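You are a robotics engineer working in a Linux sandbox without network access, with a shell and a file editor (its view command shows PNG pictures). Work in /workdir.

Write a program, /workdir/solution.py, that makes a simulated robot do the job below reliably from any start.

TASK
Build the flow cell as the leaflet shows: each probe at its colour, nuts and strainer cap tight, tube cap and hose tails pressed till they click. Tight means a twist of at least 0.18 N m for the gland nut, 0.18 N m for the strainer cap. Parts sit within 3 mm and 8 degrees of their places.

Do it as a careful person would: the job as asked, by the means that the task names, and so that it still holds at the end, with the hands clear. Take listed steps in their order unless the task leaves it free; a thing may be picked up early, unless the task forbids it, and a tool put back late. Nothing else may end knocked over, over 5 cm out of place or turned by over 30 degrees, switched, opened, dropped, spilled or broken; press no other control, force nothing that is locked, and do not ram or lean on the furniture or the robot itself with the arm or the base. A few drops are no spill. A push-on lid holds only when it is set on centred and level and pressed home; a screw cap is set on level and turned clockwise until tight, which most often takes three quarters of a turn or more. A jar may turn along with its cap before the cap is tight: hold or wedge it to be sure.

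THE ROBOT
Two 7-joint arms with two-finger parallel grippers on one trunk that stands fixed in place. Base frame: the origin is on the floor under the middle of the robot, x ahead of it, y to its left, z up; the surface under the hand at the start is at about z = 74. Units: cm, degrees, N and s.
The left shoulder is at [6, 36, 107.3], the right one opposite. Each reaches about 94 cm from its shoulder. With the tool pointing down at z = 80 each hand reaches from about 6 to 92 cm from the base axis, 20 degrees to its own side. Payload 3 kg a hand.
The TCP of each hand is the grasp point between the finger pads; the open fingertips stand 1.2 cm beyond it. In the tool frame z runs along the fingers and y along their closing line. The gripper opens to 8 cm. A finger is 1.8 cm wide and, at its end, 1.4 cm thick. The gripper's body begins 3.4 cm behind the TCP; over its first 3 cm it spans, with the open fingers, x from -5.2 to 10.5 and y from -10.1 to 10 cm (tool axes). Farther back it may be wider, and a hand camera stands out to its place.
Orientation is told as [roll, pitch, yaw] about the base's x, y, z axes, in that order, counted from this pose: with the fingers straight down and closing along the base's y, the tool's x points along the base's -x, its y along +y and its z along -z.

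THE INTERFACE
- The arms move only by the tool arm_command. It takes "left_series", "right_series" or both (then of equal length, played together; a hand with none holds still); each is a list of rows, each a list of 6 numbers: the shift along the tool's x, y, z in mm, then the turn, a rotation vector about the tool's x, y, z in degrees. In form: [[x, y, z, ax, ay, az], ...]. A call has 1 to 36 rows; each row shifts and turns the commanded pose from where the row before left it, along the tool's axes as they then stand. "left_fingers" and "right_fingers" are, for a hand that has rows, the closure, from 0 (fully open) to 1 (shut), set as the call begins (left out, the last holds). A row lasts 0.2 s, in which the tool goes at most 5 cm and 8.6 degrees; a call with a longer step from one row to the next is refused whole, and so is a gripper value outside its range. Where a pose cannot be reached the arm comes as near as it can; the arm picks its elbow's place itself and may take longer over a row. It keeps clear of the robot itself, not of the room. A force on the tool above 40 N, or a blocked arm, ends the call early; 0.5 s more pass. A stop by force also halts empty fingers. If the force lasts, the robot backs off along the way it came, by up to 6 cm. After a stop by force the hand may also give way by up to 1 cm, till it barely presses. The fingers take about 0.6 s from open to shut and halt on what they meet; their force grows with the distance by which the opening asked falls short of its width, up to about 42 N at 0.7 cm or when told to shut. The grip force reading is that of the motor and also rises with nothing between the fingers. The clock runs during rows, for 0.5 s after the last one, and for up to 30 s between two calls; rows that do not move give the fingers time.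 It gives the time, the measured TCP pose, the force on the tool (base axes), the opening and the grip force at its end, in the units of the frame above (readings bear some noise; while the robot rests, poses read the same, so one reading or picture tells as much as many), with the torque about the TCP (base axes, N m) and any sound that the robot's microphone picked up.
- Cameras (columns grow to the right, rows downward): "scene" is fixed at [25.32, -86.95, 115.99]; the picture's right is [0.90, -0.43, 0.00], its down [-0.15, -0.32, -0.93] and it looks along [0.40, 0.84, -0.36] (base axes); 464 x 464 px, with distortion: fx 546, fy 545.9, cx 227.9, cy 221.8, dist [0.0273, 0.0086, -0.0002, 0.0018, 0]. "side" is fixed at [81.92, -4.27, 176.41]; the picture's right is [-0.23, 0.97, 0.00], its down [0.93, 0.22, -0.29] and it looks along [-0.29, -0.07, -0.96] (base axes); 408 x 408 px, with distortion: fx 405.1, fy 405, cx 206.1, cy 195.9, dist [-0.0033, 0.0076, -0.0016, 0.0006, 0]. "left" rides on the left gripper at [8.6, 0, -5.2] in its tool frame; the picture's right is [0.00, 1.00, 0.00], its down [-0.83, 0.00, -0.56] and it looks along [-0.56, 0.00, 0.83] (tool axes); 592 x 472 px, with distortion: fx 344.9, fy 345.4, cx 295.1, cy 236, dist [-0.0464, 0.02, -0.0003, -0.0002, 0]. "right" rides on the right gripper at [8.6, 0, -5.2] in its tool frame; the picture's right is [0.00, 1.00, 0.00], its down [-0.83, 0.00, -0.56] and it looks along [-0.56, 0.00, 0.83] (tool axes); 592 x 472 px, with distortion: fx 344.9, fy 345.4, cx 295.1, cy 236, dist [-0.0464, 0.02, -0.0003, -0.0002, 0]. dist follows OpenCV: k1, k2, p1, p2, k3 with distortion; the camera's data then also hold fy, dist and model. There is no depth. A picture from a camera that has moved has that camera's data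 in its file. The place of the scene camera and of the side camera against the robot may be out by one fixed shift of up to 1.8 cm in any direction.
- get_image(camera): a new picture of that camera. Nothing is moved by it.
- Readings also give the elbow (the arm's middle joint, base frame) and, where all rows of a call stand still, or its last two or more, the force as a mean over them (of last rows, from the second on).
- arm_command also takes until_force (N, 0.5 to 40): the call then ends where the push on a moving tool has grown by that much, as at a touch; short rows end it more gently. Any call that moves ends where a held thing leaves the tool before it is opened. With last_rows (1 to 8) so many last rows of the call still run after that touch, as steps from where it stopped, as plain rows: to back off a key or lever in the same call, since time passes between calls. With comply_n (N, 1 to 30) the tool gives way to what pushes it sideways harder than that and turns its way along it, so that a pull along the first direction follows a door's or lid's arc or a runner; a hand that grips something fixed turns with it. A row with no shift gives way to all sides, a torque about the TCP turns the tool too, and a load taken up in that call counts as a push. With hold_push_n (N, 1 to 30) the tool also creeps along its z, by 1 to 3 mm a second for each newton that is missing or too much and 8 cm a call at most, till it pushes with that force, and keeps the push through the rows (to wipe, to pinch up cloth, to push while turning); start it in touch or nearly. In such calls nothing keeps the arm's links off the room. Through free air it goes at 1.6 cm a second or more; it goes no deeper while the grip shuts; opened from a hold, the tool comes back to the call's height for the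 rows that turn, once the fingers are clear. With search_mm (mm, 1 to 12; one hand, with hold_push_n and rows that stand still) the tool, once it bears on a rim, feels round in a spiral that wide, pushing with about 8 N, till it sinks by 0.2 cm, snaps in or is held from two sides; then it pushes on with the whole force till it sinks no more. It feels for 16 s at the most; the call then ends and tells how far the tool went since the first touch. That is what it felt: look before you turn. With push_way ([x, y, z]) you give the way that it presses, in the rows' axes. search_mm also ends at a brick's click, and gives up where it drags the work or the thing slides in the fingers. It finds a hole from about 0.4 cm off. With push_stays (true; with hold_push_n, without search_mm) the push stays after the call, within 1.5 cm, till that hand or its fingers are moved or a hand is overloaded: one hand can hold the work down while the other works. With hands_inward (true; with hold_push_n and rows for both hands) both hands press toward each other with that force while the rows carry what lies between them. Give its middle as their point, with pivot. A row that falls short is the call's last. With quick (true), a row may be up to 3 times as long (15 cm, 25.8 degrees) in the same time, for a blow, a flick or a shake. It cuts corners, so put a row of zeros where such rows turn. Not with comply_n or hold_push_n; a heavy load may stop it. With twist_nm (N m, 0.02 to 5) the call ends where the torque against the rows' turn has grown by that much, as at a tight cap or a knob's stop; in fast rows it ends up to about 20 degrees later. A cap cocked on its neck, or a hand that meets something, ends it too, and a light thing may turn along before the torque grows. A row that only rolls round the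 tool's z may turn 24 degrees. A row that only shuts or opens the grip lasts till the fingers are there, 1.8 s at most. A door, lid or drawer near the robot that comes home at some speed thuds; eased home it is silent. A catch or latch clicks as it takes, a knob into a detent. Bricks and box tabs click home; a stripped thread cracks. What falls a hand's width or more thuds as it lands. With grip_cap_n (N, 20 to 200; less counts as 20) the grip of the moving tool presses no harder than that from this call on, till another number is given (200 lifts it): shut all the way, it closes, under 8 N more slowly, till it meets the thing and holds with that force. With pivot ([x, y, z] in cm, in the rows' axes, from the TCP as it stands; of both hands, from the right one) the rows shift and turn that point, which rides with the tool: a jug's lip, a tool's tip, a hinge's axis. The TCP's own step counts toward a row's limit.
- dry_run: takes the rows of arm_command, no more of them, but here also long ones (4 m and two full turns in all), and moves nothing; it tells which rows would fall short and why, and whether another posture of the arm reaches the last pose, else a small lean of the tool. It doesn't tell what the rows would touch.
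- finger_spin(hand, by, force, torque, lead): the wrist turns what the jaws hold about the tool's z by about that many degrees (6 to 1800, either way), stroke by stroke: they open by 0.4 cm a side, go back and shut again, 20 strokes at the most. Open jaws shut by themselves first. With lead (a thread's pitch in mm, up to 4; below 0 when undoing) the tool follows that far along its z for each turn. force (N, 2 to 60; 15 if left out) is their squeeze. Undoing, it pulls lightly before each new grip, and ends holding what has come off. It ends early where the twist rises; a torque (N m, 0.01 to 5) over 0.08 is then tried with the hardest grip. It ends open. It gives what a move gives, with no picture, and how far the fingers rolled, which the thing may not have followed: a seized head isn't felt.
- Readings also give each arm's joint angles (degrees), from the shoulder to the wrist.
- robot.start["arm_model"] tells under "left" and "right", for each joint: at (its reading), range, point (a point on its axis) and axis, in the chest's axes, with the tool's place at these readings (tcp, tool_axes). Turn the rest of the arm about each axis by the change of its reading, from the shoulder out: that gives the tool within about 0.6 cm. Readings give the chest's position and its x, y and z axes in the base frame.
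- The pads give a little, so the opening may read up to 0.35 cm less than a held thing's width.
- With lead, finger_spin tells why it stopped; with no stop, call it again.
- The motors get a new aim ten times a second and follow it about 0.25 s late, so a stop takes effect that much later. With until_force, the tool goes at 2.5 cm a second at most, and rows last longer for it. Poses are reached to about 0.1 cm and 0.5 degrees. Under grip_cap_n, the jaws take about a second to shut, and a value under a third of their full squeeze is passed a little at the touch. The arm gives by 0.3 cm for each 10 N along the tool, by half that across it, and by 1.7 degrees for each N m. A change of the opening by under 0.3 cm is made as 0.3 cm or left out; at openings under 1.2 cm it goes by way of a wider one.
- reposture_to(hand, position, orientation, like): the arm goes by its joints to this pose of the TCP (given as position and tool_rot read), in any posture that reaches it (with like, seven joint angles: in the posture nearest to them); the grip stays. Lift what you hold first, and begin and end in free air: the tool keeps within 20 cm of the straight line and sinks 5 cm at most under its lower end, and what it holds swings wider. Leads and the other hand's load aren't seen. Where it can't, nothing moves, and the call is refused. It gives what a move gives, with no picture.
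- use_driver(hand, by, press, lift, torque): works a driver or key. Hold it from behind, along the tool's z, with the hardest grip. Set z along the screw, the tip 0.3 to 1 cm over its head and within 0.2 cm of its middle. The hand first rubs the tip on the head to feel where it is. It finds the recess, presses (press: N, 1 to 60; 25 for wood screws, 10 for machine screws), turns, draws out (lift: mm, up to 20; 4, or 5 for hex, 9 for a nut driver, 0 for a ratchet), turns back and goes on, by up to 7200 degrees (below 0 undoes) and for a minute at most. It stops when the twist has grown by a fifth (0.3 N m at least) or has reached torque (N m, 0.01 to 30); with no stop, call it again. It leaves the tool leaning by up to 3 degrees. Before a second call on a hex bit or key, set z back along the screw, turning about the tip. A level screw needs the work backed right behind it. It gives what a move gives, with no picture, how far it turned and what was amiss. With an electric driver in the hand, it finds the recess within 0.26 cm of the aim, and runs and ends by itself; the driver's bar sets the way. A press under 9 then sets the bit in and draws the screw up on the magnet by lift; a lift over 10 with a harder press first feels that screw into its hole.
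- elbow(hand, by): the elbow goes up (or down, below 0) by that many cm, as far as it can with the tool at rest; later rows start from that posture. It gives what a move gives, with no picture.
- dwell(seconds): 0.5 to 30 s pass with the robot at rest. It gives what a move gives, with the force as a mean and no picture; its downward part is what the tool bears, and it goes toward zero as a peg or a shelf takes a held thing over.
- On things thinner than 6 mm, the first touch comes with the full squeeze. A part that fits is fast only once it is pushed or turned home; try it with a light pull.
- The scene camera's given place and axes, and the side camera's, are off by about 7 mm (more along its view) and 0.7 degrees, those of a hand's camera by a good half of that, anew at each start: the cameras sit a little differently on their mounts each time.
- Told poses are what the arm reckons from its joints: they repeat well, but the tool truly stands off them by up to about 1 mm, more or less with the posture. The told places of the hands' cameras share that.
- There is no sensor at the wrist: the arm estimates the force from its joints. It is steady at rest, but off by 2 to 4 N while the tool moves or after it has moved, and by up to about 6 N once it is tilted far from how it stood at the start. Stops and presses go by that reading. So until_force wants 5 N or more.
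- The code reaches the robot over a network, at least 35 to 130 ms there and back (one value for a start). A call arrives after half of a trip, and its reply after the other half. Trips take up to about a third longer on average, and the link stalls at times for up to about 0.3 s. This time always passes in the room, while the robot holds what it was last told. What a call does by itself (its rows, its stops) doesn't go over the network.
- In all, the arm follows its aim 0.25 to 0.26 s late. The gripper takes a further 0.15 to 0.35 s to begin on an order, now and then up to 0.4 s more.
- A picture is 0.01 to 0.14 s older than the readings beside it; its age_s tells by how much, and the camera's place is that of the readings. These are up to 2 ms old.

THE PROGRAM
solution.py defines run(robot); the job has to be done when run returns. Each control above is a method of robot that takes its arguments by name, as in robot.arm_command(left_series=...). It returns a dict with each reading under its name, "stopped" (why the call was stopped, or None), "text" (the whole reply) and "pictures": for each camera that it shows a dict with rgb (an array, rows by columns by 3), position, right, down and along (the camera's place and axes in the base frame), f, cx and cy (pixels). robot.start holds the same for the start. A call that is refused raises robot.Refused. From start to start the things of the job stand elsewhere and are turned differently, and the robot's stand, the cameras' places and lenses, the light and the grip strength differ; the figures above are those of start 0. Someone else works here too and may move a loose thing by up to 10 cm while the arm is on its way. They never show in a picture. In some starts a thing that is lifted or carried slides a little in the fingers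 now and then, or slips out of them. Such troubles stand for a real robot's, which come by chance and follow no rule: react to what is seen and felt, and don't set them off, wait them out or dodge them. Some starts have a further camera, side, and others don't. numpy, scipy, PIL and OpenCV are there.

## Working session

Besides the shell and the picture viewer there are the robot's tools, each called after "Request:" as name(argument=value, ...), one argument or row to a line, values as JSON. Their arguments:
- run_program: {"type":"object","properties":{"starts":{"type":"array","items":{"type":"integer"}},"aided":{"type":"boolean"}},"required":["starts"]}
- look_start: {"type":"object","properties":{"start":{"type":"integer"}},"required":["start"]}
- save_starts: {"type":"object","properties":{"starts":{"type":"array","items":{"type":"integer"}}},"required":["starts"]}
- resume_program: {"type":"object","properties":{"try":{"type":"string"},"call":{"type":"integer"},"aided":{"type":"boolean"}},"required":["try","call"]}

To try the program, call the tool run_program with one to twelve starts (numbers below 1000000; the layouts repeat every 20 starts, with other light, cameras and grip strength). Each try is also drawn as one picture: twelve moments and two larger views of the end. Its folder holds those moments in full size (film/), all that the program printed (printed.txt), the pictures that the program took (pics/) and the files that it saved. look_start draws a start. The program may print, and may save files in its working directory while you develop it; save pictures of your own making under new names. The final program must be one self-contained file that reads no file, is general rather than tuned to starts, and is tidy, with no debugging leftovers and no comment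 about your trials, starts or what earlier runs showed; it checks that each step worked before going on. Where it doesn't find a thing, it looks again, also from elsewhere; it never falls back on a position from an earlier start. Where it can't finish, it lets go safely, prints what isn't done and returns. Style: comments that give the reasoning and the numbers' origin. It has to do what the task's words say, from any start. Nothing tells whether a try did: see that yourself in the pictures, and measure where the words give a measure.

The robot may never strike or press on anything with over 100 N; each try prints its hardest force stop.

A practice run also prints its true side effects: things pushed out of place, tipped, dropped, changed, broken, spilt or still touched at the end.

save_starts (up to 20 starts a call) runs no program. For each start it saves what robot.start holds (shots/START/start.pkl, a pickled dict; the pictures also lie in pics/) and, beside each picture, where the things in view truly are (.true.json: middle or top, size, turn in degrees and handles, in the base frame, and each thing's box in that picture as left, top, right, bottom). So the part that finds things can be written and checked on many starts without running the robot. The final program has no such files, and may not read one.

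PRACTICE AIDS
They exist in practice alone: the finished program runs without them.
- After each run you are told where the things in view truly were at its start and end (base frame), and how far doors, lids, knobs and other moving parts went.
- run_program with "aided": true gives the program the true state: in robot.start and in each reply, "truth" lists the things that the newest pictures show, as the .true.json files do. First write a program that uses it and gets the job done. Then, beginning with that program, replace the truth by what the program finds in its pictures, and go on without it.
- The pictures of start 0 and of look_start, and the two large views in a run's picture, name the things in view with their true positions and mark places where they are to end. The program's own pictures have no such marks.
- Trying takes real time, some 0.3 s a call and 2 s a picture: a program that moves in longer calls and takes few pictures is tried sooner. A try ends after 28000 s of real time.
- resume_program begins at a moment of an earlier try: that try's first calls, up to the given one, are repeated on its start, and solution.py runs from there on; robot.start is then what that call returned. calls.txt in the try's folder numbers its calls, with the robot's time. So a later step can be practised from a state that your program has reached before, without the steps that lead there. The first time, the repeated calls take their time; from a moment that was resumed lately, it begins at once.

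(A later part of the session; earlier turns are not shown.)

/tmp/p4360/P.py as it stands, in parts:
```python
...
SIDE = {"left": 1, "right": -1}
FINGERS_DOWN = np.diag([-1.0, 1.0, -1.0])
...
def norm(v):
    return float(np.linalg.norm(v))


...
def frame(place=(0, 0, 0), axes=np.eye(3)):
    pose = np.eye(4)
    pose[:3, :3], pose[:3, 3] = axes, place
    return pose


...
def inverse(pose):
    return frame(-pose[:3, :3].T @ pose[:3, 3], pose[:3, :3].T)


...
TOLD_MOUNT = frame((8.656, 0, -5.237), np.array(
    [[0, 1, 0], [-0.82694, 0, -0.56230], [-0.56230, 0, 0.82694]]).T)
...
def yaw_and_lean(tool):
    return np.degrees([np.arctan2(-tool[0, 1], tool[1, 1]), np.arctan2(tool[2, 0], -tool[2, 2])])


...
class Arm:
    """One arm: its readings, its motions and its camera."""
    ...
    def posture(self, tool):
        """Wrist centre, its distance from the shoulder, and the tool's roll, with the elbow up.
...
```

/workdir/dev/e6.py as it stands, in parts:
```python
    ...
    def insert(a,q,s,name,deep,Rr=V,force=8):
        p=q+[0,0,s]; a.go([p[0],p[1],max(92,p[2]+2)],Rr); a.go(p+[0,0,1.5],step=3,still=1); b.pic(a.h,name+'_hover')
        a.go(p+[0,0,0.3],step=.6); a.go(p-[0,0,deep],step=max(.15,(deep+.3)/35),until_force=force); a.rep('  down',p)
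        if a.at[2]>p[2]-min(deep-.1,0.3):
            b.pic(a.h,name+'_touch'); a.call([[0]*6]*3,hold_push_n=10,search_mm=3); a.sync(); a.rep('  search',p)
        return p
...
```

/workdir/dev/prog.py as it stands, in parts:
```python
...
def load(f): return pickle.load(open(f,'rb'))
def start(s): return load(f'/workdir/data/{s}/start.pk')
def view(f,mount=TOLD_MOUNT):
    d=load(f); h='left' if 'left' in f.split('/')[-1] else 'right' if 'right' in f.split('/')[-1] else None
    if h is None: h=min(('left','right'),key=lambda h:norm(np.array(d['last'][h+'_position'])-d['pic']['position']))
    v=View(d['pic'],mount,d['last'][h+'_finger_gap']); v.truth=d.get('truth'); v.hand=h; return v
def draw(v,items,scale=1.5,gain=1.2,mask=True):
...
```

```bash
cd /workdir && cat dev/lib1.py | head -70; cat runs/*/printed.txt | grep -o -i "stop[a-z]*[:= ].\{0,140\}" | sed 's/[0-9.-]\+/N/g' | sort | uniq -c | sort -rn | head -30
```

```text
import sys; sys.path.insert(0,'/workdir/dev')
import fitblock as FB
D=dict(L=14.1,w=2.4,y0=1.0,zt=78.5,la=-1.3,lb=-0.41,lw=1.795,r0=0.95,z0=79.6,r1=0.89,z1=79.8,r4=1.05,z4=78.78,sy=-4.0,zs=77.2,rs=0.53,ro=0.98,zp=75.48,ix=8.8,iy=-4.0,iw=1.205,ih=0.555,px=14.48,py=5.98,pitch=6.0,ex=12.0,sx=12.0)
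np.set_printoptions(precision=2,suppress=True,linewidth=170)
class Arm:
    def __init__(s,b,h): s.b=b; s.h=h; s.sync()
    def sync(s): s.p,s.R=s.b.pose(s.h)
    @property
    def at(s): return s.b.pose(s.h)[0]
    def call(s,rows,gap=None,**kw):
        if gap is not None: kw[s.h+'_fingers']=float(np.clip(1-gap/8,0,1))
        s.b.last=o=s.b.r.arm_command(**{s.h+'_series':rows},**kw); return o
    def go(s,p,R=None,step=4.5,still=0,**kw):
        R=s.R if R is None else R; p=np.array(p,float)
        rv=Rot.from_matrix(s.R.T@R).as_rotvec(degrees=True); d=p-s.p
        n=int(max(1,np.ceil(np.linalg.norm(d)/step),np.ceil(np.linalg.norm(rv)/8.4))); rows=[];Rk=s.R
        for k in range(n):
            rows.append(list(map(float,np.r_[Rk.T@d*10/n,rv/n]))); Rk=Rk@Rot.from_rotvec(rv/n,degrees=True).as_matrix()
        o=s.call(rows+[[0]*6]*still,**kw); s.p,s.R=p,R
        if o['stopped'] or 'out of reach' in o['text']: s.sync()
        return o
    def up(s,d,**kw): return s.go(s.p+[0,0,d],**kw)
    def resync(s):
        e=s.at-s.p
        if np.linalg.norm(e)>0.12: print('   resync',e); s.sync()
    def rep(s,tag,ref=0):
        o=s.b.last;h=s.h
        extra={k:v for k,v in o.items() if not k.startswith(('left','right','chest')) and k not in('text','time_s','pictures','truth','stopped')}
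        print(f'{tag:14s} t{o["time_s"]:.0f}',s.at-ref,o[h+'_tool_rot'],'F',o[h+'_ft_force'],'T',o[h+'_ft_torque'],'gap',o[h+'_finger_gap'],o[h+'_finger_force'],(o['stopped'] or '')[:70],o.get('heard') or '')
def calibrate(b,a,blk):
    s=1 if a.h=='left' else -1; c=blk['centre']; pics=[]
    for k,(pi,ya,d) in enumerate([(10,0,26),(-5,-s*45,26),(10,-s*100,24),(5,s*30,24)]):
        a.go(*aim([c[0],c[1],78],d,pi,ya),still=1); pics.append(b.pic(a.h,f'{a.h}_c{k}'))
    x,_,_,_=FB.solve(pics,[c[0],c[1],np.radians(blk['yaw'])],[],D); a.x=x; print('calib',a.h,x[:9]); pickle.dump(x,open(a.h+'_cal.pk','wb'))
    a.port=lambda u,v,z:FB.place(np.array([u,v,z],float),x)
     68 stops so far': 'N, the hardest at N N'}
     26 stopped in row N (left hand): the force on the tool changed by as much as was asked; the commanded pose now lies on the row's line, as far along as
     19 stopped in row N (left hand)': "the force on the tool changed by as much as was asked; the commanded pose now lies on the row's line, as far along 
     17 stopped in row N (right hand): the force on the tool changed by as much as was asked; the commanded pose now lies on the row's line, as far along a
     15 stopped in row N (left hand): the force on the tool changed by as much as was asked; the commanded pose now lies on the row's line, as far along as 
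     13 stopped in row N (right hand)': "the force on the tool changed by as much as was asked; the commanded pose now lies on the row's line, as far along
      9 stopped in row N (left hand)': "the force on the tool changed by as much as was asked; the commanded pose now lies on the row's line, as far along a
      7 stops so far': 'N, the hardest at N N', 'stopped in row N (left hand)': "the force on the tool changed by as much as was asked; the commanded po
      6 stops so far': 'N, the hardest at N N', 'stopped in row N (left hand)': "the force on the tool changed by as much as was asked; the commanded pos
      6 stops so far': 'N, the hardest at N N', 'fingers rolled': N, 'strokes': N}
      6 stopped in row N (left hand): it sank and bears again, or is held from two sides; the commanded pose is now the measured one {'the left tool went si
      5 stopped in row N (right hand): the force on the tool changed by as much as was asked; the commanded pose now lies on the row's line, as far along as
      4 stops so far': 'N, the hardest at N N', 'stopped in row N (right hand)': "the force on the tool changed by as much as was asked; the commanded p
      4 stopped in row N (left hand): the torque grew by the amount asked; the commanded pose is now the measured one {'stopped in row N (left hand)': 'the 
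      3 stops so far': 'N, the hardest at N N', 'stopped in row N (left hand)': 'it sank and bears again, or is held from two sides; the commanded pose i
      3 stopped in row N (right hand): it sank and bears again, or is held from two sides; the commanded pose is now the measured one {'the right tool went 
      3 stopped in row N (right hand)': "the force on the tool changed by as much as was asked; the commanded pose now lies on the row's line, as far along 
      3 stopped in row N (left hand)': 'it sank and bears again, or is held from two sides; the commanded pose is now the measured one'}
      2 stops so far': 'N, the hardest at N N', 'stopped in row N (right hand)': 'the force on the tool passed its limit at N N (the readings are from a
      2 stops so far': 'N, the hardest at N N', 'stopped in row N (right hand)': "the force on the tool changed by as much as was asked; the commanded po
      2 stopped in row N (right hand): the torque grew by the amount asked; the commanded pose is now the measured one {'stopped in row N (right hand)': 'th
      2 stopped in row N (right hand): the force on the tool passed its limit at N N (the readings are from after the stop); the commanded pose is now the 
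      2 stopped in row N (right hand): the force on the tool changed by as mu 
      2 stopped in row N (right hand)': 'it sank and bears again, or is held from two sides; the commanded pose is now the measured one'}
      2 stopped in row N (left hand): the torque grew by the amount asked; the commanded pose is now the measured one {'stops so far': 'N, the hardest at N
      2 stopped in row N (left hand): the force on the tool changed by as muc 
      2 stopped in row N (left hand)': 'the torque grew by the amount asked; the commanded pose is now the measured one'}
      1 stops so far': 'N, the hardest at N N', 'stopped in row N (right hand)': 'it sank and bears again, or is held from two sides; the commanded pose 
      1 stops so far': 'N, the hardest at N N', 'stopped in row N (left hand)': 'the force on the tool passed its limit at N N (the readings are from af
      1 stopped in row N (right hand): the torque grew by the amount asked; th 
```

```bash
cd /workdir && cat dev/e6.py; ls runs/006_start11 | head -20; grep -n -A6 "at cap" runs/006_start11/printed.txt | cut -c1-260; grep -n -A4 "at seal2" runs/006_start17/printed.txt | cut -c1-260;  grep -n -A4 "at nut2" runs/006_start2/printed.txt | cut -c1-260; grep -n -A3 "search" runs/006_start11/printed.txt | cut -c1-420 | head -40
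```

```text
def survey(b,A,T,blk,close=True):
    L,R=A['left'],A['right']; V=rot_of([0,0,0]); park={'left':[52,50,100],'right':[52,-50,100]}
    for h,s in(('left',1),('right',-1)):
        a=A[h]
        if h=='left': R.go(park['right'],V)
        for k,(t,d,pi,ya) in enumerate([([64,s*40,75],36,12,0),([66,s*30,75],32,15,-s*75),([64,s*20,75],36,12,0),([70,s*2,75],38,0,-s*15)]):
            a.go(*aim(t,d,pi,ya),still=1); b.pic(h,f'{h}_s{k}')
        c=blk['centre']
        for k,(pi,ya,d) in enumerate([(10,0,26),(10,-s*90,24),(5,-s*45,20),(10,s*35,22)]):
            a.go(*aim([c[0],c[1],78],d,pi,ya),still=1,gap=[8,4,2,0.][k]); b.pic(h,f'{h}_c{k}')
        if close:
          for i,t in enumerate(T):
            c=t['centre']
            if t is blk or (t['name'] in('probe seal','gland nut') or 'probe' in t['name'])!=(h=='left'): continue
            top=c[2]+t['size'][2]/2
            ya=[0,-s*40,s*30,-s*80][i%4]
            a.go([a.p[0],a.p[1],max(a.p[2],89)]) if a.p[2]<88 else None
            a.go([c[0],c[1],max(top+5,87.5)],rot_of([0,0,ya]),still=1,gap=8); b.pic(h,f'{h}_p{i}')
        a.go([a.p[0],a.p[1],98],V); a.go(park[h],V)
def spin(b,a,p,name,strip):
    s=1 if a.h=='left' else -1; h=a.h
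    def turn(deg,step=24,**kw):
        n=int(np.ceil(abs(deg)/step)); o=a.call([[0,0,kw.get('lead',0)*deg/360/n,0,0,deg/n]]*n+[[0]*6]*kw.get('still',0),**{k:v for k,v in kw.items() if k not in('lead','still')}); return o
    key=f"{h} joints allow a turn about the tool's z of"
    tot=0; z=p[2]
    for k in range(8):
        a.call([[0]*6],gap=4.3); a.sync(); back=b.last[key][1]+25 if key in b.last else -60
        Rn=a.R; yaw=rpy_of(Rn)[2]; a.go([p[0],p[1],z],rot_of([0,0,yaw]))
        turn(back); a.call([[0]*6],gap=0,grip_cap_n=200); a.rep(' grip',p); j0=b.last[h+'_joint angles'][6]
        o=turn(270,24,twist_nm=0.5,lead=1.5); j1=b.last[h+'_joint angles'][6]; tot+=abs(j1-j0); a.rep(f' turn {tot:.0f}',p); z=max(82.15,z-.11)
        if o['stopped']: break
    a.call([[0]*6]*5); a.rep(' held',p); a.call([[0]*6]*5,gap=4.3); a.rep(' freed',p); turn(-150); a.call([[0]*6],gap=0); a.rep(' regrip',p)
    for k in range(30 if strip else 12):
        o=turn(5,5,still=3); print(b.last[h+'_ft_torque'][2],b.last.get('heard') or '',o['stopped'] or '',end=' ')
        if not strip and abs(b.last[h+'_ft_torque'][2])>0.6: break
    a.call([[0]*6],gap=4.3); a.rep(' open',p); a.sync()
def run(robot):
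    start=int(os.getcwd().split('start')[-1])
    b=Bot(robot); T=robot.start['truth']; blk=[t for t in T if t['name']=='flow cell block'][0]
    L,R=Arm(b,'left'),Arm(b,'right'); A=dict(left=L,right=R); V=rot_of([0,0,0]); park={'left':[52,50,100],'right':[52,-50,100]}
    pickle.dump({k:v for k,v in robot.start.items()},open('start.pk','wb'))
    if start<40: return survey(b,A,T,blk)
    def things(n): return [t for t in T if t['name']==n and t['tilt']<5]
    def best_yaw(t):
        c=np.array(t['centre'][:2]); best=None
        for y in range(-80,81,20):
            e=np.array([-np.sin(np.radians(y)),np.cos(np.radians(y))]); f=np.array([e[1],-e[0]])
            cl=min(min(np.linalg.norm(c+k*e*(t['size'][0]/2+1.3)-np.array(o['centre'][:2])) for k in(-1,1))-o['size'][0]/2 for o in T if o is not t and o is not blk)
            for o in T:
                if o is not t and o['size'][2]>8:
                    d=np.array(o['centre'][:2])-c
                    if abs(d@e)<11.5: cl=min(cl,abs(d@f)-2.5)
                    if abs(d@e)<3 and abs(d@f)<12: cl=min(cl,0)
            sc=min(cl,2.2)-abs(y)/300
            if best is None or sc>best[0]: best=(sc,y)
        return best[1]
    def pick(a,t,s,w,name,cap=200):
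        c=t['centre']; p=np.array([c[0],c[1],t['foot_top_z'][0]+s]); Rr=rot_of([0,0,best_yaw(t)])
        a.go([p[0],p[1],92],Rr,gap=w+1.4); a.resync(); a.go(p+[0,0,3]); a.go(p,step=1.5,still=1)
        a.go(p,gap=0,grip_cap_n=cap); a.rep('grip '+name,p); a.go([p[0],p[1],92],step=2.5); T.remove(t)
    def insert(a,q,s,name,deep,Rr=V,force=8):
        p=q+[0,0,s]; a.go([p[0],p[1],max(92,p[2]+2)],Rr); a.go(p+[0,0,1.5],step=3,still=1); b.pic(a.h,name+'_hover')
        a.go(p+[0,0,0.3],step=.6); a.go(p-[0,0,deep],step=max(.15,(deep+.3)/35),until_force=force); a.rep('  down',p)
        if a.at[2]>p[2]-min(deep-.1,0.3):
            b.pic(a.h,name+'_touch'); a.call([[0]*6]*3,hold_push_n=10,search_mm=3); a.sync(); a.rep('  search',p)
        return p
    def release(a,w,name):
        a.go(a.p,gap=w+1.0); a.go([a.p[0],a.p[1],max(a.p[2]+5,88)],step=2.5); a.resync(); b.pic(a.h,name+'_done')
        print('  truth',[(t['name'],t['centre'],t['tilt']) for t in b.last.get('truth',[]) if np.linalg.norm(np.array(t['centre'][:2])-a.p[:2])<2.5 and t['name']!='flow cell block'])
    if start in(41,43):
        R.go(park['right'],V); calibrate(b,L,blk); q=L.port(6,1,79.8) if start==41 else L.port(-6,1,79.8)
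        pick(L,things('probe seal')[0],1.9,1.7,'seal',20); insert(L,q,1.9,'seal',0.6); release(L,1.7,'seal')
        pick(L,things('conductivity probe')[0],7.0,1.5,'probe'); insert(L,q+[0,0,.9],7,'probe',4.6); release(L,1.5,'probe')
        pick(L,things('gland nut')[0],3.0,3.2,'nut'); p=insert(L,q+[0,0,5.3],3.0,'nut',6.2)
        spin(b,L,np.r_[p[:2],82.4],'nut',start==41); L.go(L.p+[0,0,6]); b.pic('left','nut_done')
    if start in(42,44):
        L.go(park['left'],V); calibrate(b,R,blk)
        pick(R,things('strainer screen')[0],5.4,1.8,'screen',20); insert(R,R.port(-12,1,79.6),5.4,'screen',4.2); release(R,1.8,'screen')
        pick(R,things('strainer cap')[0],3.3,3.4,'cap'); p=insert(R,R.port(-12,1,81.2),3.3,'cap',2.8)
        spin(b,R,np.r_[p[:2],82.25],'cap',start==42); R.go(R.p+[0,0,6]); b.pic('right','cap_done')
    if start in(46,55):
        L.go(park['left'],V); calibrate(b,R,blk)
        pick(R,things('hose tail')[0],4.0,1.0,'tail'); p=insert(R,R.port(12 if start==46 else -12,-4,77.2),4.0,'tail',1.3)
        for k in range(14):
            o=R.go(R.p-[0,0,.12],still=1); R.rep('  push',p)
            if o['stopped'] or o.get('heard'): break
        R.go(R.p+[0,0,.3],still=1); R.rep('  back',p);R.go(R.p+[0,0,.3],still=1); R.rep('  back',p); release(R,1,'tail'); R.go([R.p[0],R.p[1],98],V); R.go(park['right'],V)
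        # handover clearance
        c=np.array([52,0,98.]); u=np.array([0,1,1])/2**.5
        Rr=rot_of([0,0,90]); Rr=Rot.from_euler('x',45,degrees=True).as_matrix()@Rr
        Rl=Rot.from_euler('x',-45,degrees=True).as_matrix()@rot_of([0,0,-90])
        print('axes',Rr.T,Rl.T)
        R.go(c+[0,-12,0],Rr,gap=1.8); R.go(c,still=1); R.rep('ho right',c); print(b.last['right_joint angles'])
        L.go(c+u*14,Rl,gap=3,still=1)
        for d in(14,8,5,3.5,2.8,2.2):
            L.go(c+u*d,step=1,still=1); L.rep(f'ho left {d}',c+u*d); print(R.at-c,b.last['right_ft_force'],b.last['left_joint angles']); b.pic('left',f'ho{d}'); 
        b.pic('right','ho_r'); b.pic('scene','ho_s'); L.go(c+u*14)
        Rr=Rot.from_euler('x',90,degrees=True).as_matrix()@rot_of([0,0,90]); Rl=Rot.from_euler('x',-90,degrees=True).as_matrix()@rot_of([0,0,-90])
        L.go(c+[0,14,0],Rl); R.go(c,Rr,still=1); R.rep('ff right',c); print(b.last['right_joint angles'])
        for d in(8,5,3):
            L.go(c+[0,d,0],step=1,still=1); L.rep(f'ff left {d}',c+[0,d,0]); print(R.at-c,b.last['left_joint angles'])
        b.pic('scene','ff_s')
    if start in(47,48,49,50):
        rng=np.random.default_rng(start)
        for a,s,names in((L,1,[('acidity probe',7,1.5),('gland nut',2.3,3.2),('oxygen probe',7,1.5),('gland nut',2.3,3.2),('probe seal',1.9,1.7)]),(R,-1,[('sight tube',8,2),('strainer screen',4.8,1.8),('strainer cap',2.6,3.4),('tube cap',1.55,2.7),('meter float',2,1.1)])):
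            if s==1: R.go(park['right'],V)
            spots=[]
            for i,(n,sz,w) in enumerate(names):
                if not things(n): continue
                pick(a,things(n)[0],sz,w,n,20); 
                q=np.array([rng.uniform(52,66),s*(rng.uniform(30,50) if start<49 else rng.uniform(18,36)),84+sz*.6])
                a.go([q[0],q[1],92],V); a.go(q,rot_of([0,rng.choice([-25,-60,-45]),0])); a.go(q,gap=8,still=3); print('   drop',n,b.last.get('heard')); a.go([q[0],q[1],92],V)
            for k,(t,d,pi,ya) in enumerate([([60,s*45,75],36,12,0),([62,s*33,75],32,15,-s*75),([60,s*22,75],36,12,0)]):
                a.go(*aim(t,d,pi,ya),still=1); b.pic(a.h,f'{a.h}_s{k}')
                if k==1: seen=b.r.get_image(camera='scene').get('truth',[])+pickle.load(open(f'{a.h}_s{k}.pkl','rb'))['truth']
            done=[]
            for i,t in enumerate(seen):
                c=t['centre']
                if t['tilt']>5 and c[1]*s>0 and c[2]>70 and c not in done and t['name']!='hose tail':
                    done.append(c); a.go([c[0],c[1],88],rot_of([0,0,rng.uniform(-50,50)]),still=1); b.pic(a.h,f'{a.h}_p{i}')
            a.go([a.p[0],a.p[1],98],V); a.go(park[a.h],V)
acidity_done.pkl
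acidity_hover.pkl
acidity_pre.pkl
calls.txt
cap_done.pkl
cap_hover.pkl
cap_pre.pkl
conductivity_done.pkl
conductivity_hover.pkl
conductivity_pre.pkl
end.pkl
film
film.png
float_done.pkl
float_hover.pkl
float_pre.pkl
left_c0.pkl
left_c1.pkl
left_c2.pkl
left_c3.pkl
91:at cap         t510 [ 0.71 -0.17  2.05] [-3.8, -2.2, -0.7] F [-0.3, 1.6, 4.3] T [-0.38, -0.15, -0.02] gap 4.8 0.1 stopped in row 4 (right hand): the force on the tool passed its limit at 40 N (the readings are from after the stop); the commanded pose is now
92-  grip         t512 [0.47 0.24 1.74] [-5.7, -3.6, -0.4] F [-1.9, 0.8, 34.1] T [-2.06, -0.54, -0.1] gap 0.0 34.9  {'stops so far': '2, the hardest at 40 N'}
93-  lifted       t514 [ 0.01 -0.05 13.68] [-2.7, -1.8, -0.3] F [-0.7, -0.1, 1.4] T [0.0, -0.22, -0.11] gap 0.0 35.0  {'stops so far': '2, the hardest at 40 N'}
94-hover cap      t517 [-0.18 -0.01  2.07] [0.9, 0.0, 0.3] F [-0.8, -0.4, 2.8] T [0.03, -0.25, 0.1] gap 0.0 34.3  {'stops so far': '2, the hardest at 40 N'}
95-  down         t523 [-0.16  0.11 -2.27] [0.9, 0.0, 0.3] F [0.3, -0.2, 1.7] T [-0.03, -0.23, 0.12] gap 0.0 34.6  {'stops so far': '2, the hardest at 40 N'}
96-  spin         t525 [-0.17  0.11 -2.28] [0.9, 0.0, 0.3] F [0.2, -0.1, 1.4] T [-0.04, -0.22, 0.12] gap 0.0 34.6 the jaws are shut, and hold nothing {'stops so far': '2, the hardest at 40 N', 'fingers rolled': 0.0, 'strokes': 0}
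97-  spin         t527 [-0.17  0.11 -2.28] [0.9, 0.0, 0.3] F [0.5, 0.0, 1.8] T [-0.06, -0.19, 0.12] gap 0.0 35.1 the jaws are shut, and hold nothing {'stops so far': '2, the hardest at 40 N', 'fingers rolled': 0.0, 'strokes': 0}
17:at seal2       t67 [-0.11  0.09 -0.04] [-0.1, 0.1, 0.3] F [0.0, 0.3, 0.1] T [0.05, 0.02, 0.09] gap 3.11 0.0  
18-  grip         t69 [-0.13  0.04 -0.04] [-0.1, 0.1, 0.3] F [0.0, -0.4, -0.6] T [0.13, 0.01, 0.06] gap 0.0 31.5  
19-  lifted       t71 [-0.09  0.07 15.55] [-0.1, 0.1, 0.4] F [0.5, 2.2, 0.1] T [-0.12, 0.1, 0.21] gap 0.0 32.2  
20-hover seal2    t74 [-0.06  0.09  1.5 ] [-0.1, 0.1, 0.3] F [-1.8, 1.6, 0.0] T [-0.14, -0.07, 0.08] gap 0.0 31.8  
21-  down         t77 [-0.06  0.09 -0.66] [-0.1, 0.1, 0.3] F [-0.4, 1.5, 0.4] T [0.07, 0.05, 0.08] gap 0.0 31.4  
67:at nut2        t359 [ -3.3  -17.46   8.79] [0.3, -0.5, 76.7] F [-0.2, -0.9, 1.2] T [0.08, 0.04, 0.03] gap 4.61 0.0  
68-  grip         t361 [ -3.3  -17.47   8.78] [0.3, -0.5, 77.2] F [0.0, -0.9, 1.9] T [0.14, 0.08, -0.09] gap 0.0 27.7  
69-  lifted       t363 [ -3.28 -17.26  21.87] [0.2, -0.3, 77.3] F [-0.1, -0.6, 1.0] T [-0.02, -0.11, 0.04] gap 0.0 27.8  
70-hover nut2     t365 [7.08 5.01 9.04] [0.2, -0.3, 77.6] F [-0.5, -0.7, 1.3] T [0.11, -0.04, -0.07] gap 0.0 27.4  
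71-  down         t374 [7.04 5.05 1.14] [0.2, -0.3, 77.6] F [1.1, -1.4, 1.8] T [0.08, 0.1, -0.1] gap 0.0 27.4  
7:  search       t34 [-0.1   0.02 -0.62] [0.2, -0.1, 0.1] F [-0.1, 1.0, 3.3] T [-0.37, 0.05, 0.25] gap 1.66 17.3 stopped in row 3 (left hand): it sank and bears again, or is held from two sides; the commanded pose is now the measured one {'the left tool went since the first touch': [-0.08, 0.08, -0.6], 'stopped in row 3 (left hand)': 'it sank and bears again, or is held from two sides; the commanded pose is now the m
8-  truth [('probe seal', [56.7, -1.4, 79.9], 0)]
9-  press        t41 [0.03 0.   0.96] [0.2, -0.1, 0.1] F [-0.3, 0.3, 1.9] T [-0.31, -0.03, 0.02] gap 0.0 9.9 stopped in row 12 (left hand): the force on the tool changed by as much as was asked; the commanded pose now lies on the row's line, as far along as the tool got {'stopped in row 12 (left hand)': "the force on the tool changed by as much as was asked; the commanded pose now lies on the row's line, as far along
10-   resync [-0.09  0.09 -0.15]
--
16:  search       t60 [-0.01  0.03 -0.32] [-0.1, 0.0, -0.1] F [0.8, 2.1, 3.3] T [-0.33, 0.06, 0.31] gap 1.61 16.8 stopped in row 3 (left hand): it sank and bears again, or is held from two sides; the commanded pose is now the measured one {'the left tool went since the first touch': [-0.09, 0.03, -0.57], 'stops so far': '1, the hardest at 40 N', 'stopped in row 3 (left hand)': 'it sank and bears again, or is held fro
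17-  truth [('probe seal', [54.7, -7.1, 79.9], 0)]
18-  press        t67 [-0.01 -0.01  0.97] [0.0, -0.1, -0.1] F [0.0, -0.6, 2.0] T [-0.3, -0.04, 0.08] gap 0.0 4.4 stopped in row 12 (left hand): the force on the tool changed by as much as was asked; the commanded pose now lies on the row's line, as far along as the tool got {'stops so far': '1, the hardest at 40 N', 'stopped in row 12 (left hand)': "the force on the tool changed by as much as was asked; the commanded
19-   resync [-0.01  0.02 -0.13]
--
25:  search       t90 [ 0.04 -0.05 -0.65] [0.3, 0.5, 0.3] F [-0.6, 0.9, 2.6] T [-0.21, -0.05, 0.07] gap 1.62 16.7 stopped in row 3 (left hand): it sank and bears again, or is held from two sides; the commanded pose is now the measured one {'the left tool went since the first touch': [-0.03, 0.02, -0.45], 'stops so far': '1, the hardest at 40 N', 'stopped in row 3 (left hand)': 'it sank and bears again, or is held fro
26-  truth [('probe seal', [52.9, -12.8, 79.9], 0)]
27-  press        t97 [-0.02 -0.06  0.96] [0.5, 0.4, 0.3] F [0.4, 0.8, 1.6] T [-0.4, -0.09, 0.15] gap 0.0 3.2 stopped in row 13 (left hand): the force on the tool changed by as much as was asked; the commanded pose now lies on the row's line, as far along as the tool got {'stops so far': '1, the hardest at 40 N', 'stopped in row 13 (left hand)': "the force on the tool changed by as much as was asked; the commanded po
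28-   resync [-0.08  0.18 -0.15]
--
34:  search       t116 [-0.06 -0.05 -3.85] [0.8, 0.3, 0.3] F [-0.4, 1.9, 0.9] T [-0.44, 0.0, 0.09] gap 1.5 44.7 stopped in row 3 (left hand): it sank and bears again, or is held from two sides; the commanded pose is now the measured one {'the left tool went since the first touch': [-0.14, 0.11, -4.05], 'stops so far': '1, the hardest at 40 N', 'stopped in row 3 (left hand)': 'it sank and bears again, or is held from 
35-  press        t118 [-0.04 -0.08 -3.85] [0.8, 0.3, 0.3] F [0.4, 1.5, 0.9] T [-0.34, 0.09, 0.09] gap 1.5 44.9 stopped in row 8 (left hand): the force on the tool changed by as much as was asked; the commanded pose now lies on the row's line, as far along as the tool got {'stops so far': '1, the hardest at 40 N', 'stopped in row 8 (left hand)': "the force on the tool changed by as much as was asked; the commanded po
36-  truth [('probe seal', [56.7, -1.4, 79.9], 0), ('acidity probe', [56.7, -1.5, 80.9], 0)]
37-at oxygen      t125 [-0.01  0.03 -0.04] [0.0, 0.1, 0.0] F [0.5, 1.3, 1.2] T [-0.4, 0.09, 0.19] gap 2.9 0.1  {'stops so far': '1, the hardest at 40 N'}
--
49:  search       t175 [ 0.27  0.07 -0.17] [-0.4, 0.4, -1.0] F [-4.9, 0.9, 10.2] T [-0.45, 0.51, 0.25] gap 1.5 44.8  {'the left tool went since the first touch': [0.18, 0.07, -0.46], 'stops so far': '1, the hardest at 40 N'}
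50-  press        t178 [ 0.39  0.09 -0.2 ] [-0.5, -0.1, -0.2] F [-0.3, -1.4, 2.9] T [-0.52, 0.21, 0.34] gap 1.5 44.9 stopped in row 10 (left hand): the force on the tool changed by as much as was asked; the commanded pose now lies on the row's line, as far along as the tool got {'stops so far': '1, the hardest at 40 N', 'stopped in row 10 (left hand)': "the force on the tool changed by as much as was asked; the comma
51-   resync [ 0.07  0.19 -0.03]
52-  truth [('probe seal', [53.0, -12.8, 80.0], 22), ('conductivity probe', [53.3, -12.7, 84.8], 1)]
--
105:  search       t548 [-0.15  0.04 -2.99] [0.4, -0.9, -0.1] F [-1.3, 0.5, 2.1] T [-0.09, -0.12, 0.03] gap 2.0 45.3 stopped in row 3 (right hand): it sank and bears again, or is held from two sides; the commanded pose is now the measured one {'the right tool went since the first touch': [-0.17, -0.07, -2.81], 'stops so far': '2, the hardest at 40 N', 'stopped in row 3 (right hand)': 'it sank and bears again, or is h
106-  press        t550 [-0.11  0.04 -2.99] [0.3, -0.6, -0.1] F [-2.3, -0.5, 5.4] T [-0.14, -0.01, 0.02] gap 2.0 45.2 stopped in row 7 (right hand): the force on the tool changed by as much as was asked; the commanded pose now lies on the row's line, as far along as the tool got {'stops so far': '2, the hardest at 40 N', 'stopped in row 7 (right hand)': "the force on the tool changed by as much as was asked; the comm
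107-  truth [('sight tube', [51.0, -18.5, 80.6], 0)]
108-at float       t557 [ 0.01 -0.02  0.09] [0.2, -0.4, 0.0] F [-0.9, 0.2, 2.3] T [0.08, 0.02, 0.08] gap 2.5 0.1  {'stops so far': '2, the hardest at 40 N'}
```

```bash
cd /workdir && cat > /tmp/a.py <<'E'
import sys; sys.path.insert(0,'/workdir/dev')
from prog import *
ims=[]
for f in ['runs/006_start11/cap_pre.pkl','runs/006_start17/seal2_pre.pkl','runs/006_start2/nut2_pre.pkl']:
    v=view(f); ims.append(draw(v,[],0.8,mask=False))
cv2.imwrite('/tmp/a.png',np.hstack(ims))
d=load('runs/006_start11/cap_pre.pkl'); print(d['last'].keys()); print(d['last']['text'][:1500]); print(d['pic'].keys())
E
python3 /tmp/a.py; grep -h -i -o ".\{60\}\(left the\|slipp\|leaves\).\{100\}" runs/*/printed.txt | head; head -30 runs/006_start11/calls.txt | cut -c1-200; cat dev/lib0.py
```

```text
dict_keys(['stopped', 'text', 'time_s', 'left_position', 'left_tool_rot', 'left_ft_force', 'left_ft_torque', 'left_finger_gap', 'left_finger_force', 'left_joint angles', 'left_elbow', 'right_position', 'right_tool_rot', 'right_ft_force', 'right_ft_torque', 'right_finger_gap', 'right_finger_force', 'right_joint angles', 'right_elbow', "right joints allow a turn about the tool's z of", 'chest position', 'chest axes', 'stops so far', 'truth'])
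time_s: 509.0
left_position: [42.29, 48.12, 99.84]
left_tool_rot: [-0.1, -0.1, -0.4]
left_ft_force: [-0.8, 0.0, 1.9]
left_ft_torque: [-0.26, -0.06, 0.19]
left_finger_gap: 4.19
left_finger_force: 0.0
left_joint angles: [3.7, -25.0, -22.8, 154.2, -12.2, 49.7, -9.5]
left_elbow: [-0.3, 39.6, 139.1]
right_position: [65.97, -30.47, 82.12]
right_tool_rot: [0.0, 0.1, 0.0]
right_ft_force: [-0.1, 0.3, 1.5]
right_ft_torque: [-0.01, -0.12, -0.11]
right_finger_gap: 4.8
right_finger_force: 0.0
right_joint angles: [6.9, 30.8, -1.6, 115.5, 1.5, 33.8, 4.3]
right_elbow: [29.1, -33.42, 130.19]
right joints allow a turn about the tool's z of: [150.0, -250.0]
chest position: [0.01, -0.0, 107.29]
chest axes: [[1.0, 0.0, 0.0], [0.0, 1.0, 0.0], [0.0, 0.0, 1.0]]
stops so far: 1, the hardest at 40 N
dict_keys(['position', 'right', 'down', 'along', 'f', 'cx', 'cy', 'fy', 'dist', 'model', 'age_s', 'rgb'])
1 2.0 s arm_command
2 4.7 s arm_command
3 4.8 s get_image
4 7.0 s arm_command
5 7.0 s get_image
6 9.3 s arm_command
7 9.3 s get_image
8 13.3 s arm_command
9 13.4 s get_image
10 18.5 s arm_command
11 19.9 s arm_command
12 19.9 s get_image
13 21.3 s arm_command
14 23.1 s arm_command
15 25.1 s arm_command
16 26.7 s arm_command
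17 28.0 s arm_command
18 28.1 s get_image
19 29.3 s arm_command
20 31.1 s arm_command
21 34.5 s arm_command
22 35.5 s arm_command
23 36.6 s arm_command
24 36.7 s get_image
25 38.2 s arm_command
26 41.2 s arm_command
27 42.2 s arm_command
28 44.8 s arm_command
29 46.2 s arm_command
30 46.3 s get_image
import numpy as np, cv2, pickle, time, os
from scipy.spatial.transform import Rotation as Rot
R0=np.diag([-1.,1.,-1.])
def rot_of(rpy): return Rot.from_euler('xyz',rpy,degrees=True).as_matrix()@R0
def rpy_of(R): return Rot.from_matrix(R@R0).as_euler('xyz',degrees=True)
class Bot:
    def __init__(s,robot):
        s.r=robot; s.last=robot.start; s.n=0
    def pose(s,h): return np.array(s.last[h+'_position'],float),rot_of(s.last[h+'_tool_rot'])
    def rows(s,h,p,R,step=3.,turn=8.):
        p0,Ra=s.pose(h); rv=Rot.from_matrix(Ra.T@R).as_rotvec(degrees=True); d=np.array(p)-p0
        n=int(max(1,np.ceil(np.linalg.norm(d)/step),np.ceil(np.linalg.norm(rv)/turn)))
        rows=[];Rk=Ra
        for k in range(n):
            rows.append(list(map(float,np.r_[Rk.T@d*10/n,rv/n]))); Rk=Rk@Rot.from_rotvec(rv/n,degrees=True).as_matrix()
        return rows
    def go(s,h,p,R,step=3.,turn=8.,**kw):
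        rows=s.rows(h,p,R,step,turn)
        while rows:
            s.last=s.r.arm_command(**{h+'_series':rows[:36]},**kw); rows=rows[36:]
            if s.last['stopped']: print('STOP',s.last['stopped']); break
        return s.last
    def pic(s,c,name=None):
        o=s.r.get_image(camera=c); s.n+=1
        p=o['pictures'][c]
        if name: pickle.dump(dict(pic=p,last={k:v for k,v in s.last.items() if k!='pictures'},truth=o.get('truth')),open(name+'.pkl','wb'))
        return p
def look_pose(cam,along_pitch,yaw=0):
    R=rot_of([0,along_pitch,yaw]); return np.array(cam)-R@np.array([8.6,0,-5.2]),R
CAM=np.array([8.6,0,-5.2]); ALONG=np.array([-0.5613,0,0.8276]); DOWN=np.array([-0.8276,0,-0.5613])
def aim(target,dist,pitch,yaw,up=0.1):
    R=rot_of([0,pitch,yaw]); d=ALONG-up*DOWN; d/=np.linalg.norm(d)
    return np.array(target)-R@d*dist-R@CAM,R
```

View /tmp/a.png

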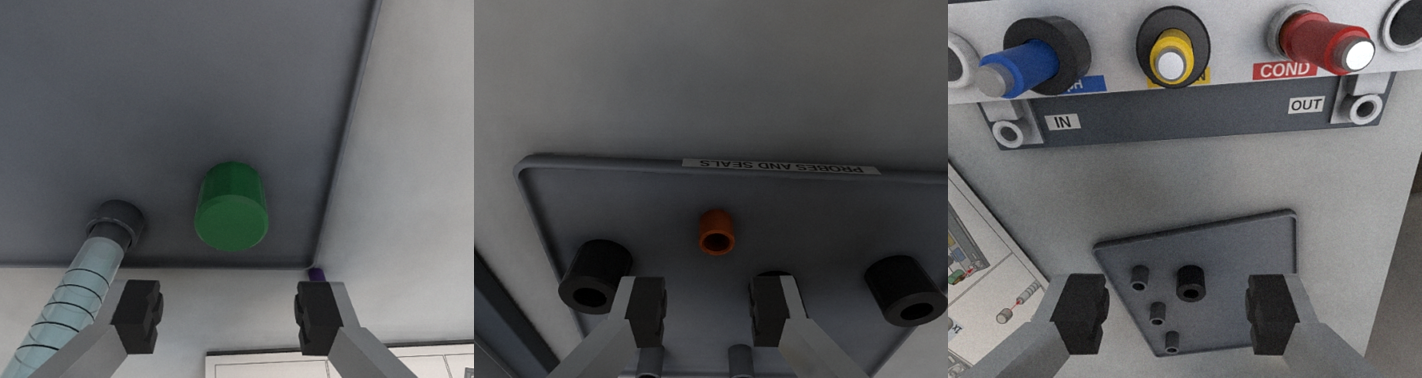

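```bash
cd /workdir && cat > /tmp/a.py <<'E'
import sys,glob; sys.path.insert(0,'/workdir/dev')
from prog import *
for s in (2,11,17):
  for h in SIDE:
    E=[];A=[]
    for f in sorted(glob.glob(f'runs/006_start{s}/*_*.pkl')):
        d=load(f); 
        if not isinstance(d,dict): continue
        hh=min(('left','right'),key=lambda h:norm(np.array(d['last'][h+'_position'])-d['pic']['position']))
        if hh!=h: continue
        p=d['pic']; ax=np.column_stack([p['right'],p['down'],p['along']]); tool=frame(p['position'],Rotation.from_matrix(ax).as_matrix())@inverse(TOLD_MOUNT)
        E.append(np.array(d['last'][h+'_position'])-tool[:3,3])
        R=Rotation.from_euler('xyz',d['last'][h+'_tool_rot'],degrees=True).as_matrix()@FINGERS_DOWN
        A.append(Rotation.from_matrix(R@tool[:3,:3].T).as_rotvec(degrees=True))
    np.set_printoptions(precision=3); print(s,h,len(E),np.mean(E,0),np.std(E,0),np.mean(A,0),np.std(A,0))
am=start(20)['arm_model']['left']; 
for j in am['joints'] if 'joints' in am else am: print(j)
E
python3 /tmp/a.py; cat dev/e7.py; grep -c . runs/010_start56/printed.txt; tail -5 runs/010_start56/printed.txt | cut -c1-250
```

```text
2 left 31 [-0.03  -0.05   0.013] [0.015 0.022 0.027] [-0.145 -0.026  0.065] [0.038 0.07  0.037]
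2 right 19 [-0.062 -0.057 -0.014] [0.02  0.019 0.017] [-0.122 -0.001  0.069] [0.027 0.029 0.024]
11 left 31 [-0.068 -0.014  0.011] [0.018 0.014 0.016] [ 0.06  -0.014  0.068] [0.027 0.034 0.032]
11 right 19 [-0.114  0.013 -0.022] [0.014 0.016 0.02 ] [0.074 0.003 0.08 ] [0.026 0.034 0.035]
17 left 31 [ 0.013 -0.054  0.015] [0.017 0.021 0.017] [ 0.044  0.002 -0.085] [0.03  0.035 0.031]
17 right 19 [-0.023 -0.085 -0.013] [0.017 0.015 0.019] [ 0.033  0.01  -0.063] [0.028 0.031 0.036]
at
range
point
axis
slides
tcp
tool_axes

import os, pickle
def run(robot):
    start=int(os.getcwd().split('start')[-1]); rng=np.random.default_rng(start)
    R=dict(robot.start); arms={h:Arm(robot,h,R) for h in SIDE}; B=Bench(leaflet=flat(77,0,0)); pr=B.obstacles()
    for a in arms.values(): a.travel(a.home,pr)
    a=arms['left' if start%2 else 'right']; log=[]; dry=[]
    def rnd(z):
        while True:
            p=np.array([rng.uniform(47,73),a.side*rng.uniform(-22,54),z]); lean=rng.choice([0,0,12,-12,24,-24,46,46]); t=frame(p,tool_axes(rng.uniform(-180,180),lean))
            w,span,roll,bend=a.posture(t)
            if span<(71.5 if z>80 else 73) and (z<80 or -200<roll<110): return t
    for k in range(90):
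        g=rnd(76); top=raised(g,14); y0,l0=a.unwrapped_yaw(a.aim),0; y1,l1=a.unwrapped_yaw(g),yaw_and_lean(g)[1]
        poses=[frame(p[:3],tool_axes(*p[3:])) for p in np.linspace((*a.aim[:3,3],y0,l0),(*top[:3,3],y1,l1),5)[1:]]+[g]
        rows=[]; at=a.aim
        for p in poses:
            rows.append([*map(float,10*(p[:3,3]-at[:3,3])@at[:3,:3]),*map(float,Rotation.from_matrix(at[:3,:3].T@p[:3,:3]).as_rotvec(degrees=True))]); at=p
        o=robot.dry_run(**{a.name+'_series':rows}); dry.append((g,o['text']))
    pickle.dump(dry,open('dry.pk','wb'))
    for k in range(22):
        g=a.lifted(rnd(87),pr); t0=R['time_s']
        try: a.travel(g,pr); msg=''
        except Failed as e: msg=str(e)[:150]
        log.append((g,a.pose,a.read('joint angles'),a.read('elbow'),msg,R['text'],a.read('ft_force'),R['time_s']-t0))
        j=a.read('joint angles')
        if msg or abs(j[0])>110 or abs(j[2])>100:
            try:
                R.update(robot.reposture_to(hand=a.name,position=list(map(float,a.home[:3,3])),orientation=[0,0,0],like=list(map(float,a.home_joints)))); a.aim=a.pose
                print(k,'repost',msg,j,a.read('joint angles'),R['time_s']-t0)
            except robot.Refused as e: print('refused',e)
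    pickle.dump(log,open('log.pk','wb'))
0
```

```bash
cd /workdir && cat > /tmp/a.py <<'E'
import sys,glob; sys.path.insert(0,'/workdir/dev')
from prog import *
am=start(20)['arm_model']['left']; print(am['range'])
import os
for s in range(56,62):
    h='left' if s%2 else 'right'
    st=start(20); a=Arm(None,h,dict(st))
    for g,pose,j,el,msg,text,F,t in load(f'runs/010_start{s}/log.pk'):
        w,span,roll,bend=a.posture(g)
        if span<42 or bend<25 or bend>115: print(s,g[:3,3],yaw_and_lean(g),'span %.0f roll %.0f bend %.0f'%(span,roll,bend),j,norm(pose[:3,3]-g[:3,3]).__round__(2),F)
E
python3 /tmp/a.py; cat dev/t12.py | head -30
```

```text
[[-164.0, 164.0], [-99.0, 99.0], [-164.0, 164.0], [6.0, 174.0], [-164.0, 164.0], [-33.0, 179.0], [-209.0, 119.0]]
56 [56.45 -7.67 88.78] [43.18 46.  ] span 66 roll -11 bend 116 [ 28.3  47.8   5.8  73.6 -11.2 104.   -7.3] 0.13 [-0.1  1.8  0.3]
56 [ 56.32 -24.78  88.66] [-37.92 -12.  ] span 40 roll 64 bend 36 [ 23.3  10.1 -10.2 139.3 -18.5  24.   67.8] 0.09 [-1.  -0.1  0.7]
56 [ 47.29 -50.48  88.76] [112.32  24.  ] span 31 roll -93 bend 27 [-19.6   0.   -1.4 153.  -59.7  19.7 -77.6] 0.14 [ 0.3  1.6 -0.9]
56 [ 52.45 -25.    88.78] [139.87  46.  ] span 36 roll -55 bend 40 [ 14.2   6.4   6.3 145.3 -89.   39.1 -40.9] 0.1 [0.5 2.8 1.3]
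56 [ 55.08 -31.99  88.76] [158.98  24.  ] span 35 roll -124 bend 16 [  -1.     7.3   -0.2  146.   -62.     8.8 -100.2] 0.16 [0.3 0.7 0.1]
56 [ 49.01 -36.24  88.76] [-82.73  24.  ] span 37 roll 55 bend 53 [  2.5   3.1  -9.2 145.3  36.5  43.7  46.8] 0.17 [-0.3  0.2 -0.5]
57 [54.29 40.44 88.66] [-90.04 -12.  ] span 40 roll -110 bend 48 [ -23.9    8.6   16.3  138.8   16.5   35.8 -111.7] 0.09 [ 2.5 -1.4  0.9]
57 [55.31 -1.97 88.76] [-37.16 -24.  ] span 46 roll 1 bend 18 [ 24.7  23.2  10.3 127.  -22.3   6.6  17.9] 0.15 [ 2.2  0.8 -1.3]
57 [48.67 50.83 88.5 ] [26.72  0.  ] span 36 roll 8 bend 42 [ -7.8   3.4 -11.1 146.5   1.2  30.5   6.7] 0.13 [1.5 0.7 0.1]
57 [49.69 37.12 88.76] [-99.16 -24.  ] span 38 roll -127 bend 55 [ -12.9    4.3    5.6  143.4   33.    44.4 -132.7] 0.16 [ 2.3 -0.1  0.2]
58 [ 60.5  -33.83  88.78] [-123.58   46.  ] span 42 roll 61 bend 41 [  3.   15.   -7.4 133.2  84.8  40.5  46.7] 0.06 [-0.3 -1.1  5. ]
58 [61.44 -6.07 88.78] [-4.37 46.  ] span 69 roll 29 bend 118 [ 21.3  57.6   0.6  56.9  19.  107.7  25.3] 0.04 [-2.4 -2.1  3.5]
58 [51.07 -5.18 88.66] [-154.   12.] span 42 roll -169 bend 30 [  -1.2   16.2   33.2  135.3  -27.1   21.  -151.4] 0.1 [ 2.3 -2.5  1.4]
58 [ 51.83 -47.77  88.78] [-164.18   46.  ] span 34 roll 51 bend 21 [  0.4   4.4 -15.6 147.4 119.4  26.   36.5] 0.08 [ 2.  -0.3  2. ]
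58 [ 50.66 -37.25  88.66] [-45.3 -12. ] span 33 roll 59 bend 31 [  6.    1.1  -8.1 152.  -24.7  19.9  66.2] 0.12 [-1.5 -0.3  1.2]
59 [50.93 39.72 88.66] [-99.15 -12.  ] span 38 roll -118 bend 48 [ -10.7    4.2    3.8  144.    19.2   36.6 -122. ] 0.11 [ 0.5  0.6 -0.8]
59 [52.32 -5.18 88.78] [-71.32  46.  ] span 69 roll -26 bend 118 [ 60.9  57.4 -22.3  61.1  -2.4 105.3 -29.9] 0.07 [ 3.8 -2.  -3.1]
59 [48.7  30.26 88.78] [173.72  46.  ] span 34 roll 3 bend 5 [109.3  41.5 -83.9 155.7 147.1  29.   73. ] 0.08 [ 2.7 -0.5  2.6]
59 [58.13 24.99 88.78] [154.69  46.  ] span 43 roll 26 bend 9 [ 90.9  41.6 -74.  141.  132.3  40.   69.3] 0.19 [-0.2 -1.6  2.6]
60 [ 49.42 -13.88  88.5 ] [177.66   0.  ] span 40 roll -151 bend 44 [ -13.9   10.9   39.7  139.6  -13.    32.6 -141.6] 0.09 [0.  0.8 0.3]
60 [ 54.11 -41.75  88.76] [-129.89   24.  ] span 37 roll 88 bend 34 [  1.4   6.5  -9.1 143.8  54.3  26.5  73.7] 0.07 [0.8 1.7 0.3]
60 [ 58.32 -35.15  88.76] [-42.13 -24.  ] span 39 roll 76 bend 27 [ 20.8  11.2 -20.8 140.1 -47.4  16.7  87.1] 0.06 [-0.5  0.7  0.5]
60 [ 50.39 -16.16  88.5 ] [143.75   0.  ] span 40 roll -120 bend 44 [  -7.5    9.4   30.7  139.9   -8.7   32.3 -113.5] 0.09 [0.6 0.8 0.2]
60 [ 51.93 -28.13  88.5 ] [81.38  0.  ] span 38 roll -72 bend 43 [-25.1   6.3  33.9 144.2  -6.7  30.5 -67.1] 0.06 [1.3 0.2 0.9]
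61 [53.06 34.89 88.5 ] [-175.26    0.  ] span 38 roll -174 bend 43 [   1.7    5.9   -0.2  143.2   -0.1   30.8 -173.8] 0.05 [-0.7  0.   0. ]
61 [53.23 45.11 88.5 ] [-126.    0.] span 39 roll -137 bend 44 [   5.     7.5  -15.6  141.1    4.2   31.8 -140.4] 0.05 [ 0.6 -1.8 -0.9]
61 [50.26 27.37 88.5 ] [-170.77    0.  ] span 36 roll -160 bend 42 [  14.2    3.3   -3.   146.8    0.    30.  -159.7] 0.04 [ 1.1  2.3 -1.6]
61 [48.11 29.21 88.76] [166.63  24.  ] span 26 roll -187 bend 4 [ -87.6   21.8   81.   153.8  -92.1   11.7 -115.4] 0.02 [ 0.7  0.1 -2.6]
61 [66.77 46.59 88.78] [170.93  46.  ] span 47 roll 69 bend 10 [-67.4  49.1  65.8 130.8  41.2 -26.5  96.8] 0.08 [-0.3  0.6 -3.1]
61 [53.93 39.12 88.76] [ -4.35 -24.  ] span 32 roll -21 bend 8 [-66.7  14.   50.4 148.3 -65.2   1.3  41.3] 0.13 [-0.4 -0.5 -2.7]
61 [68.52 40.68 88.78] [-30.64  46.  ] span 69 roll -30 bend 116 [-18.2  62.3  39.3  58.6 -47.5 114.7 -14.4] 0.15 [ 0.7 -2.8 -2.4]
61 [68.55  5.59 88.78] [161.12  46.  ] span 50 roll -160 bend 17 [ -25.2   49.3   52.9  108.3 -120.8   26.6  -86.8] 0.03 [ 1.6  0.5 -2.3]
61 [55.84 24.94 88.76] [ -8.27 -24.  ] span 35 roll 11 bend 9 [-33.   13.8  36.2 142.9 -65.4   5.1  56.6] 0.1 [ 1.   0.9 -2.1]
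from prog import *
PP={**load('dev/parts20.pkl'),**load('dev/parts30.pkl')}
K={k.name:k for k in KINDS}
cal=load('dev/cal.pkl')
ims=[]
for s in range(20,40):
    B=bench_of(s); im=np.full((260,560,3),255,np.uint8)
    def px(p): return (int(280-p[1]*4.5),int(250-(p[0]-38)*4.5))
    def poly(T,pts,c): cv2.polylines(im,[np.int32([px(p) for p in moved(T,pts)])],True,c,1,cv2.LINE_AA)
    rect=lambda a,b:np.array([(a,b,0),(a,-b,0),(-a,-b,0),(-a,b,0)],float)
    poly(B.block,rect(*PLATE[:2]),(0,0,0))
    for k,(c,_,r) in PORTS.items(): cv2.circle(im,px(moved(B.block,c)),int(r*4.5),(0,140,0) if k in('strainer',) else (200,100,0) if k=='sight' else (0,0,0),1,cv2.LINE_AA)
    for t in B.trays.values(): poly(t,rect(*TRAY[:2]),(150,150,150))
    poly(B.leaflet,LEAFLET[[0,1,3,2]],(0,0,255))
    col={'orange':(0,128,255),'blue':(255,0,0),'yellow':(0,200,200),'red':(0,0,255),'dark':(0,0,0),'either':(120,120,120),'green':(0,160,0),'cyan':(255,200,0),'purple':(200,0,200),'light':(200,200,200),'brass':(0,120,160)}
    for n,pose in PP[s]:
        p=Part(K[n],pose); cv2.line(im,px(p.at(0)),px(p.at(p.kind.length)),col[p.kind.mark],int(p.kind.radius*9),cv2.LINE_AA)
    for sg in(1,-1): cv2.circle(im,px((6,36*sg)),int(80*4.5),(255,180,180),1)
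    cv2.putText(im,str(s-20),(5,20),0,.7,(0,0,0),2); cv2.rectangle(im,(0,0),(559,259),(0,0,0),1); ims.append(im)
    print(s-20,cal[s,'left'][1][:3].round(0),''.join(n[0]+state(Part(K[n],p))+' ' for n,p in PP[s] if state(Part(K[n],p))!='U'))
cv2.imwrite('/tmp/lay.png',np.vstack([np.hstack(ims[i:i+3]+[ims[0]*0]*(3-len(ims[i:i+3]))) for i in range(0,20,3)]))
```

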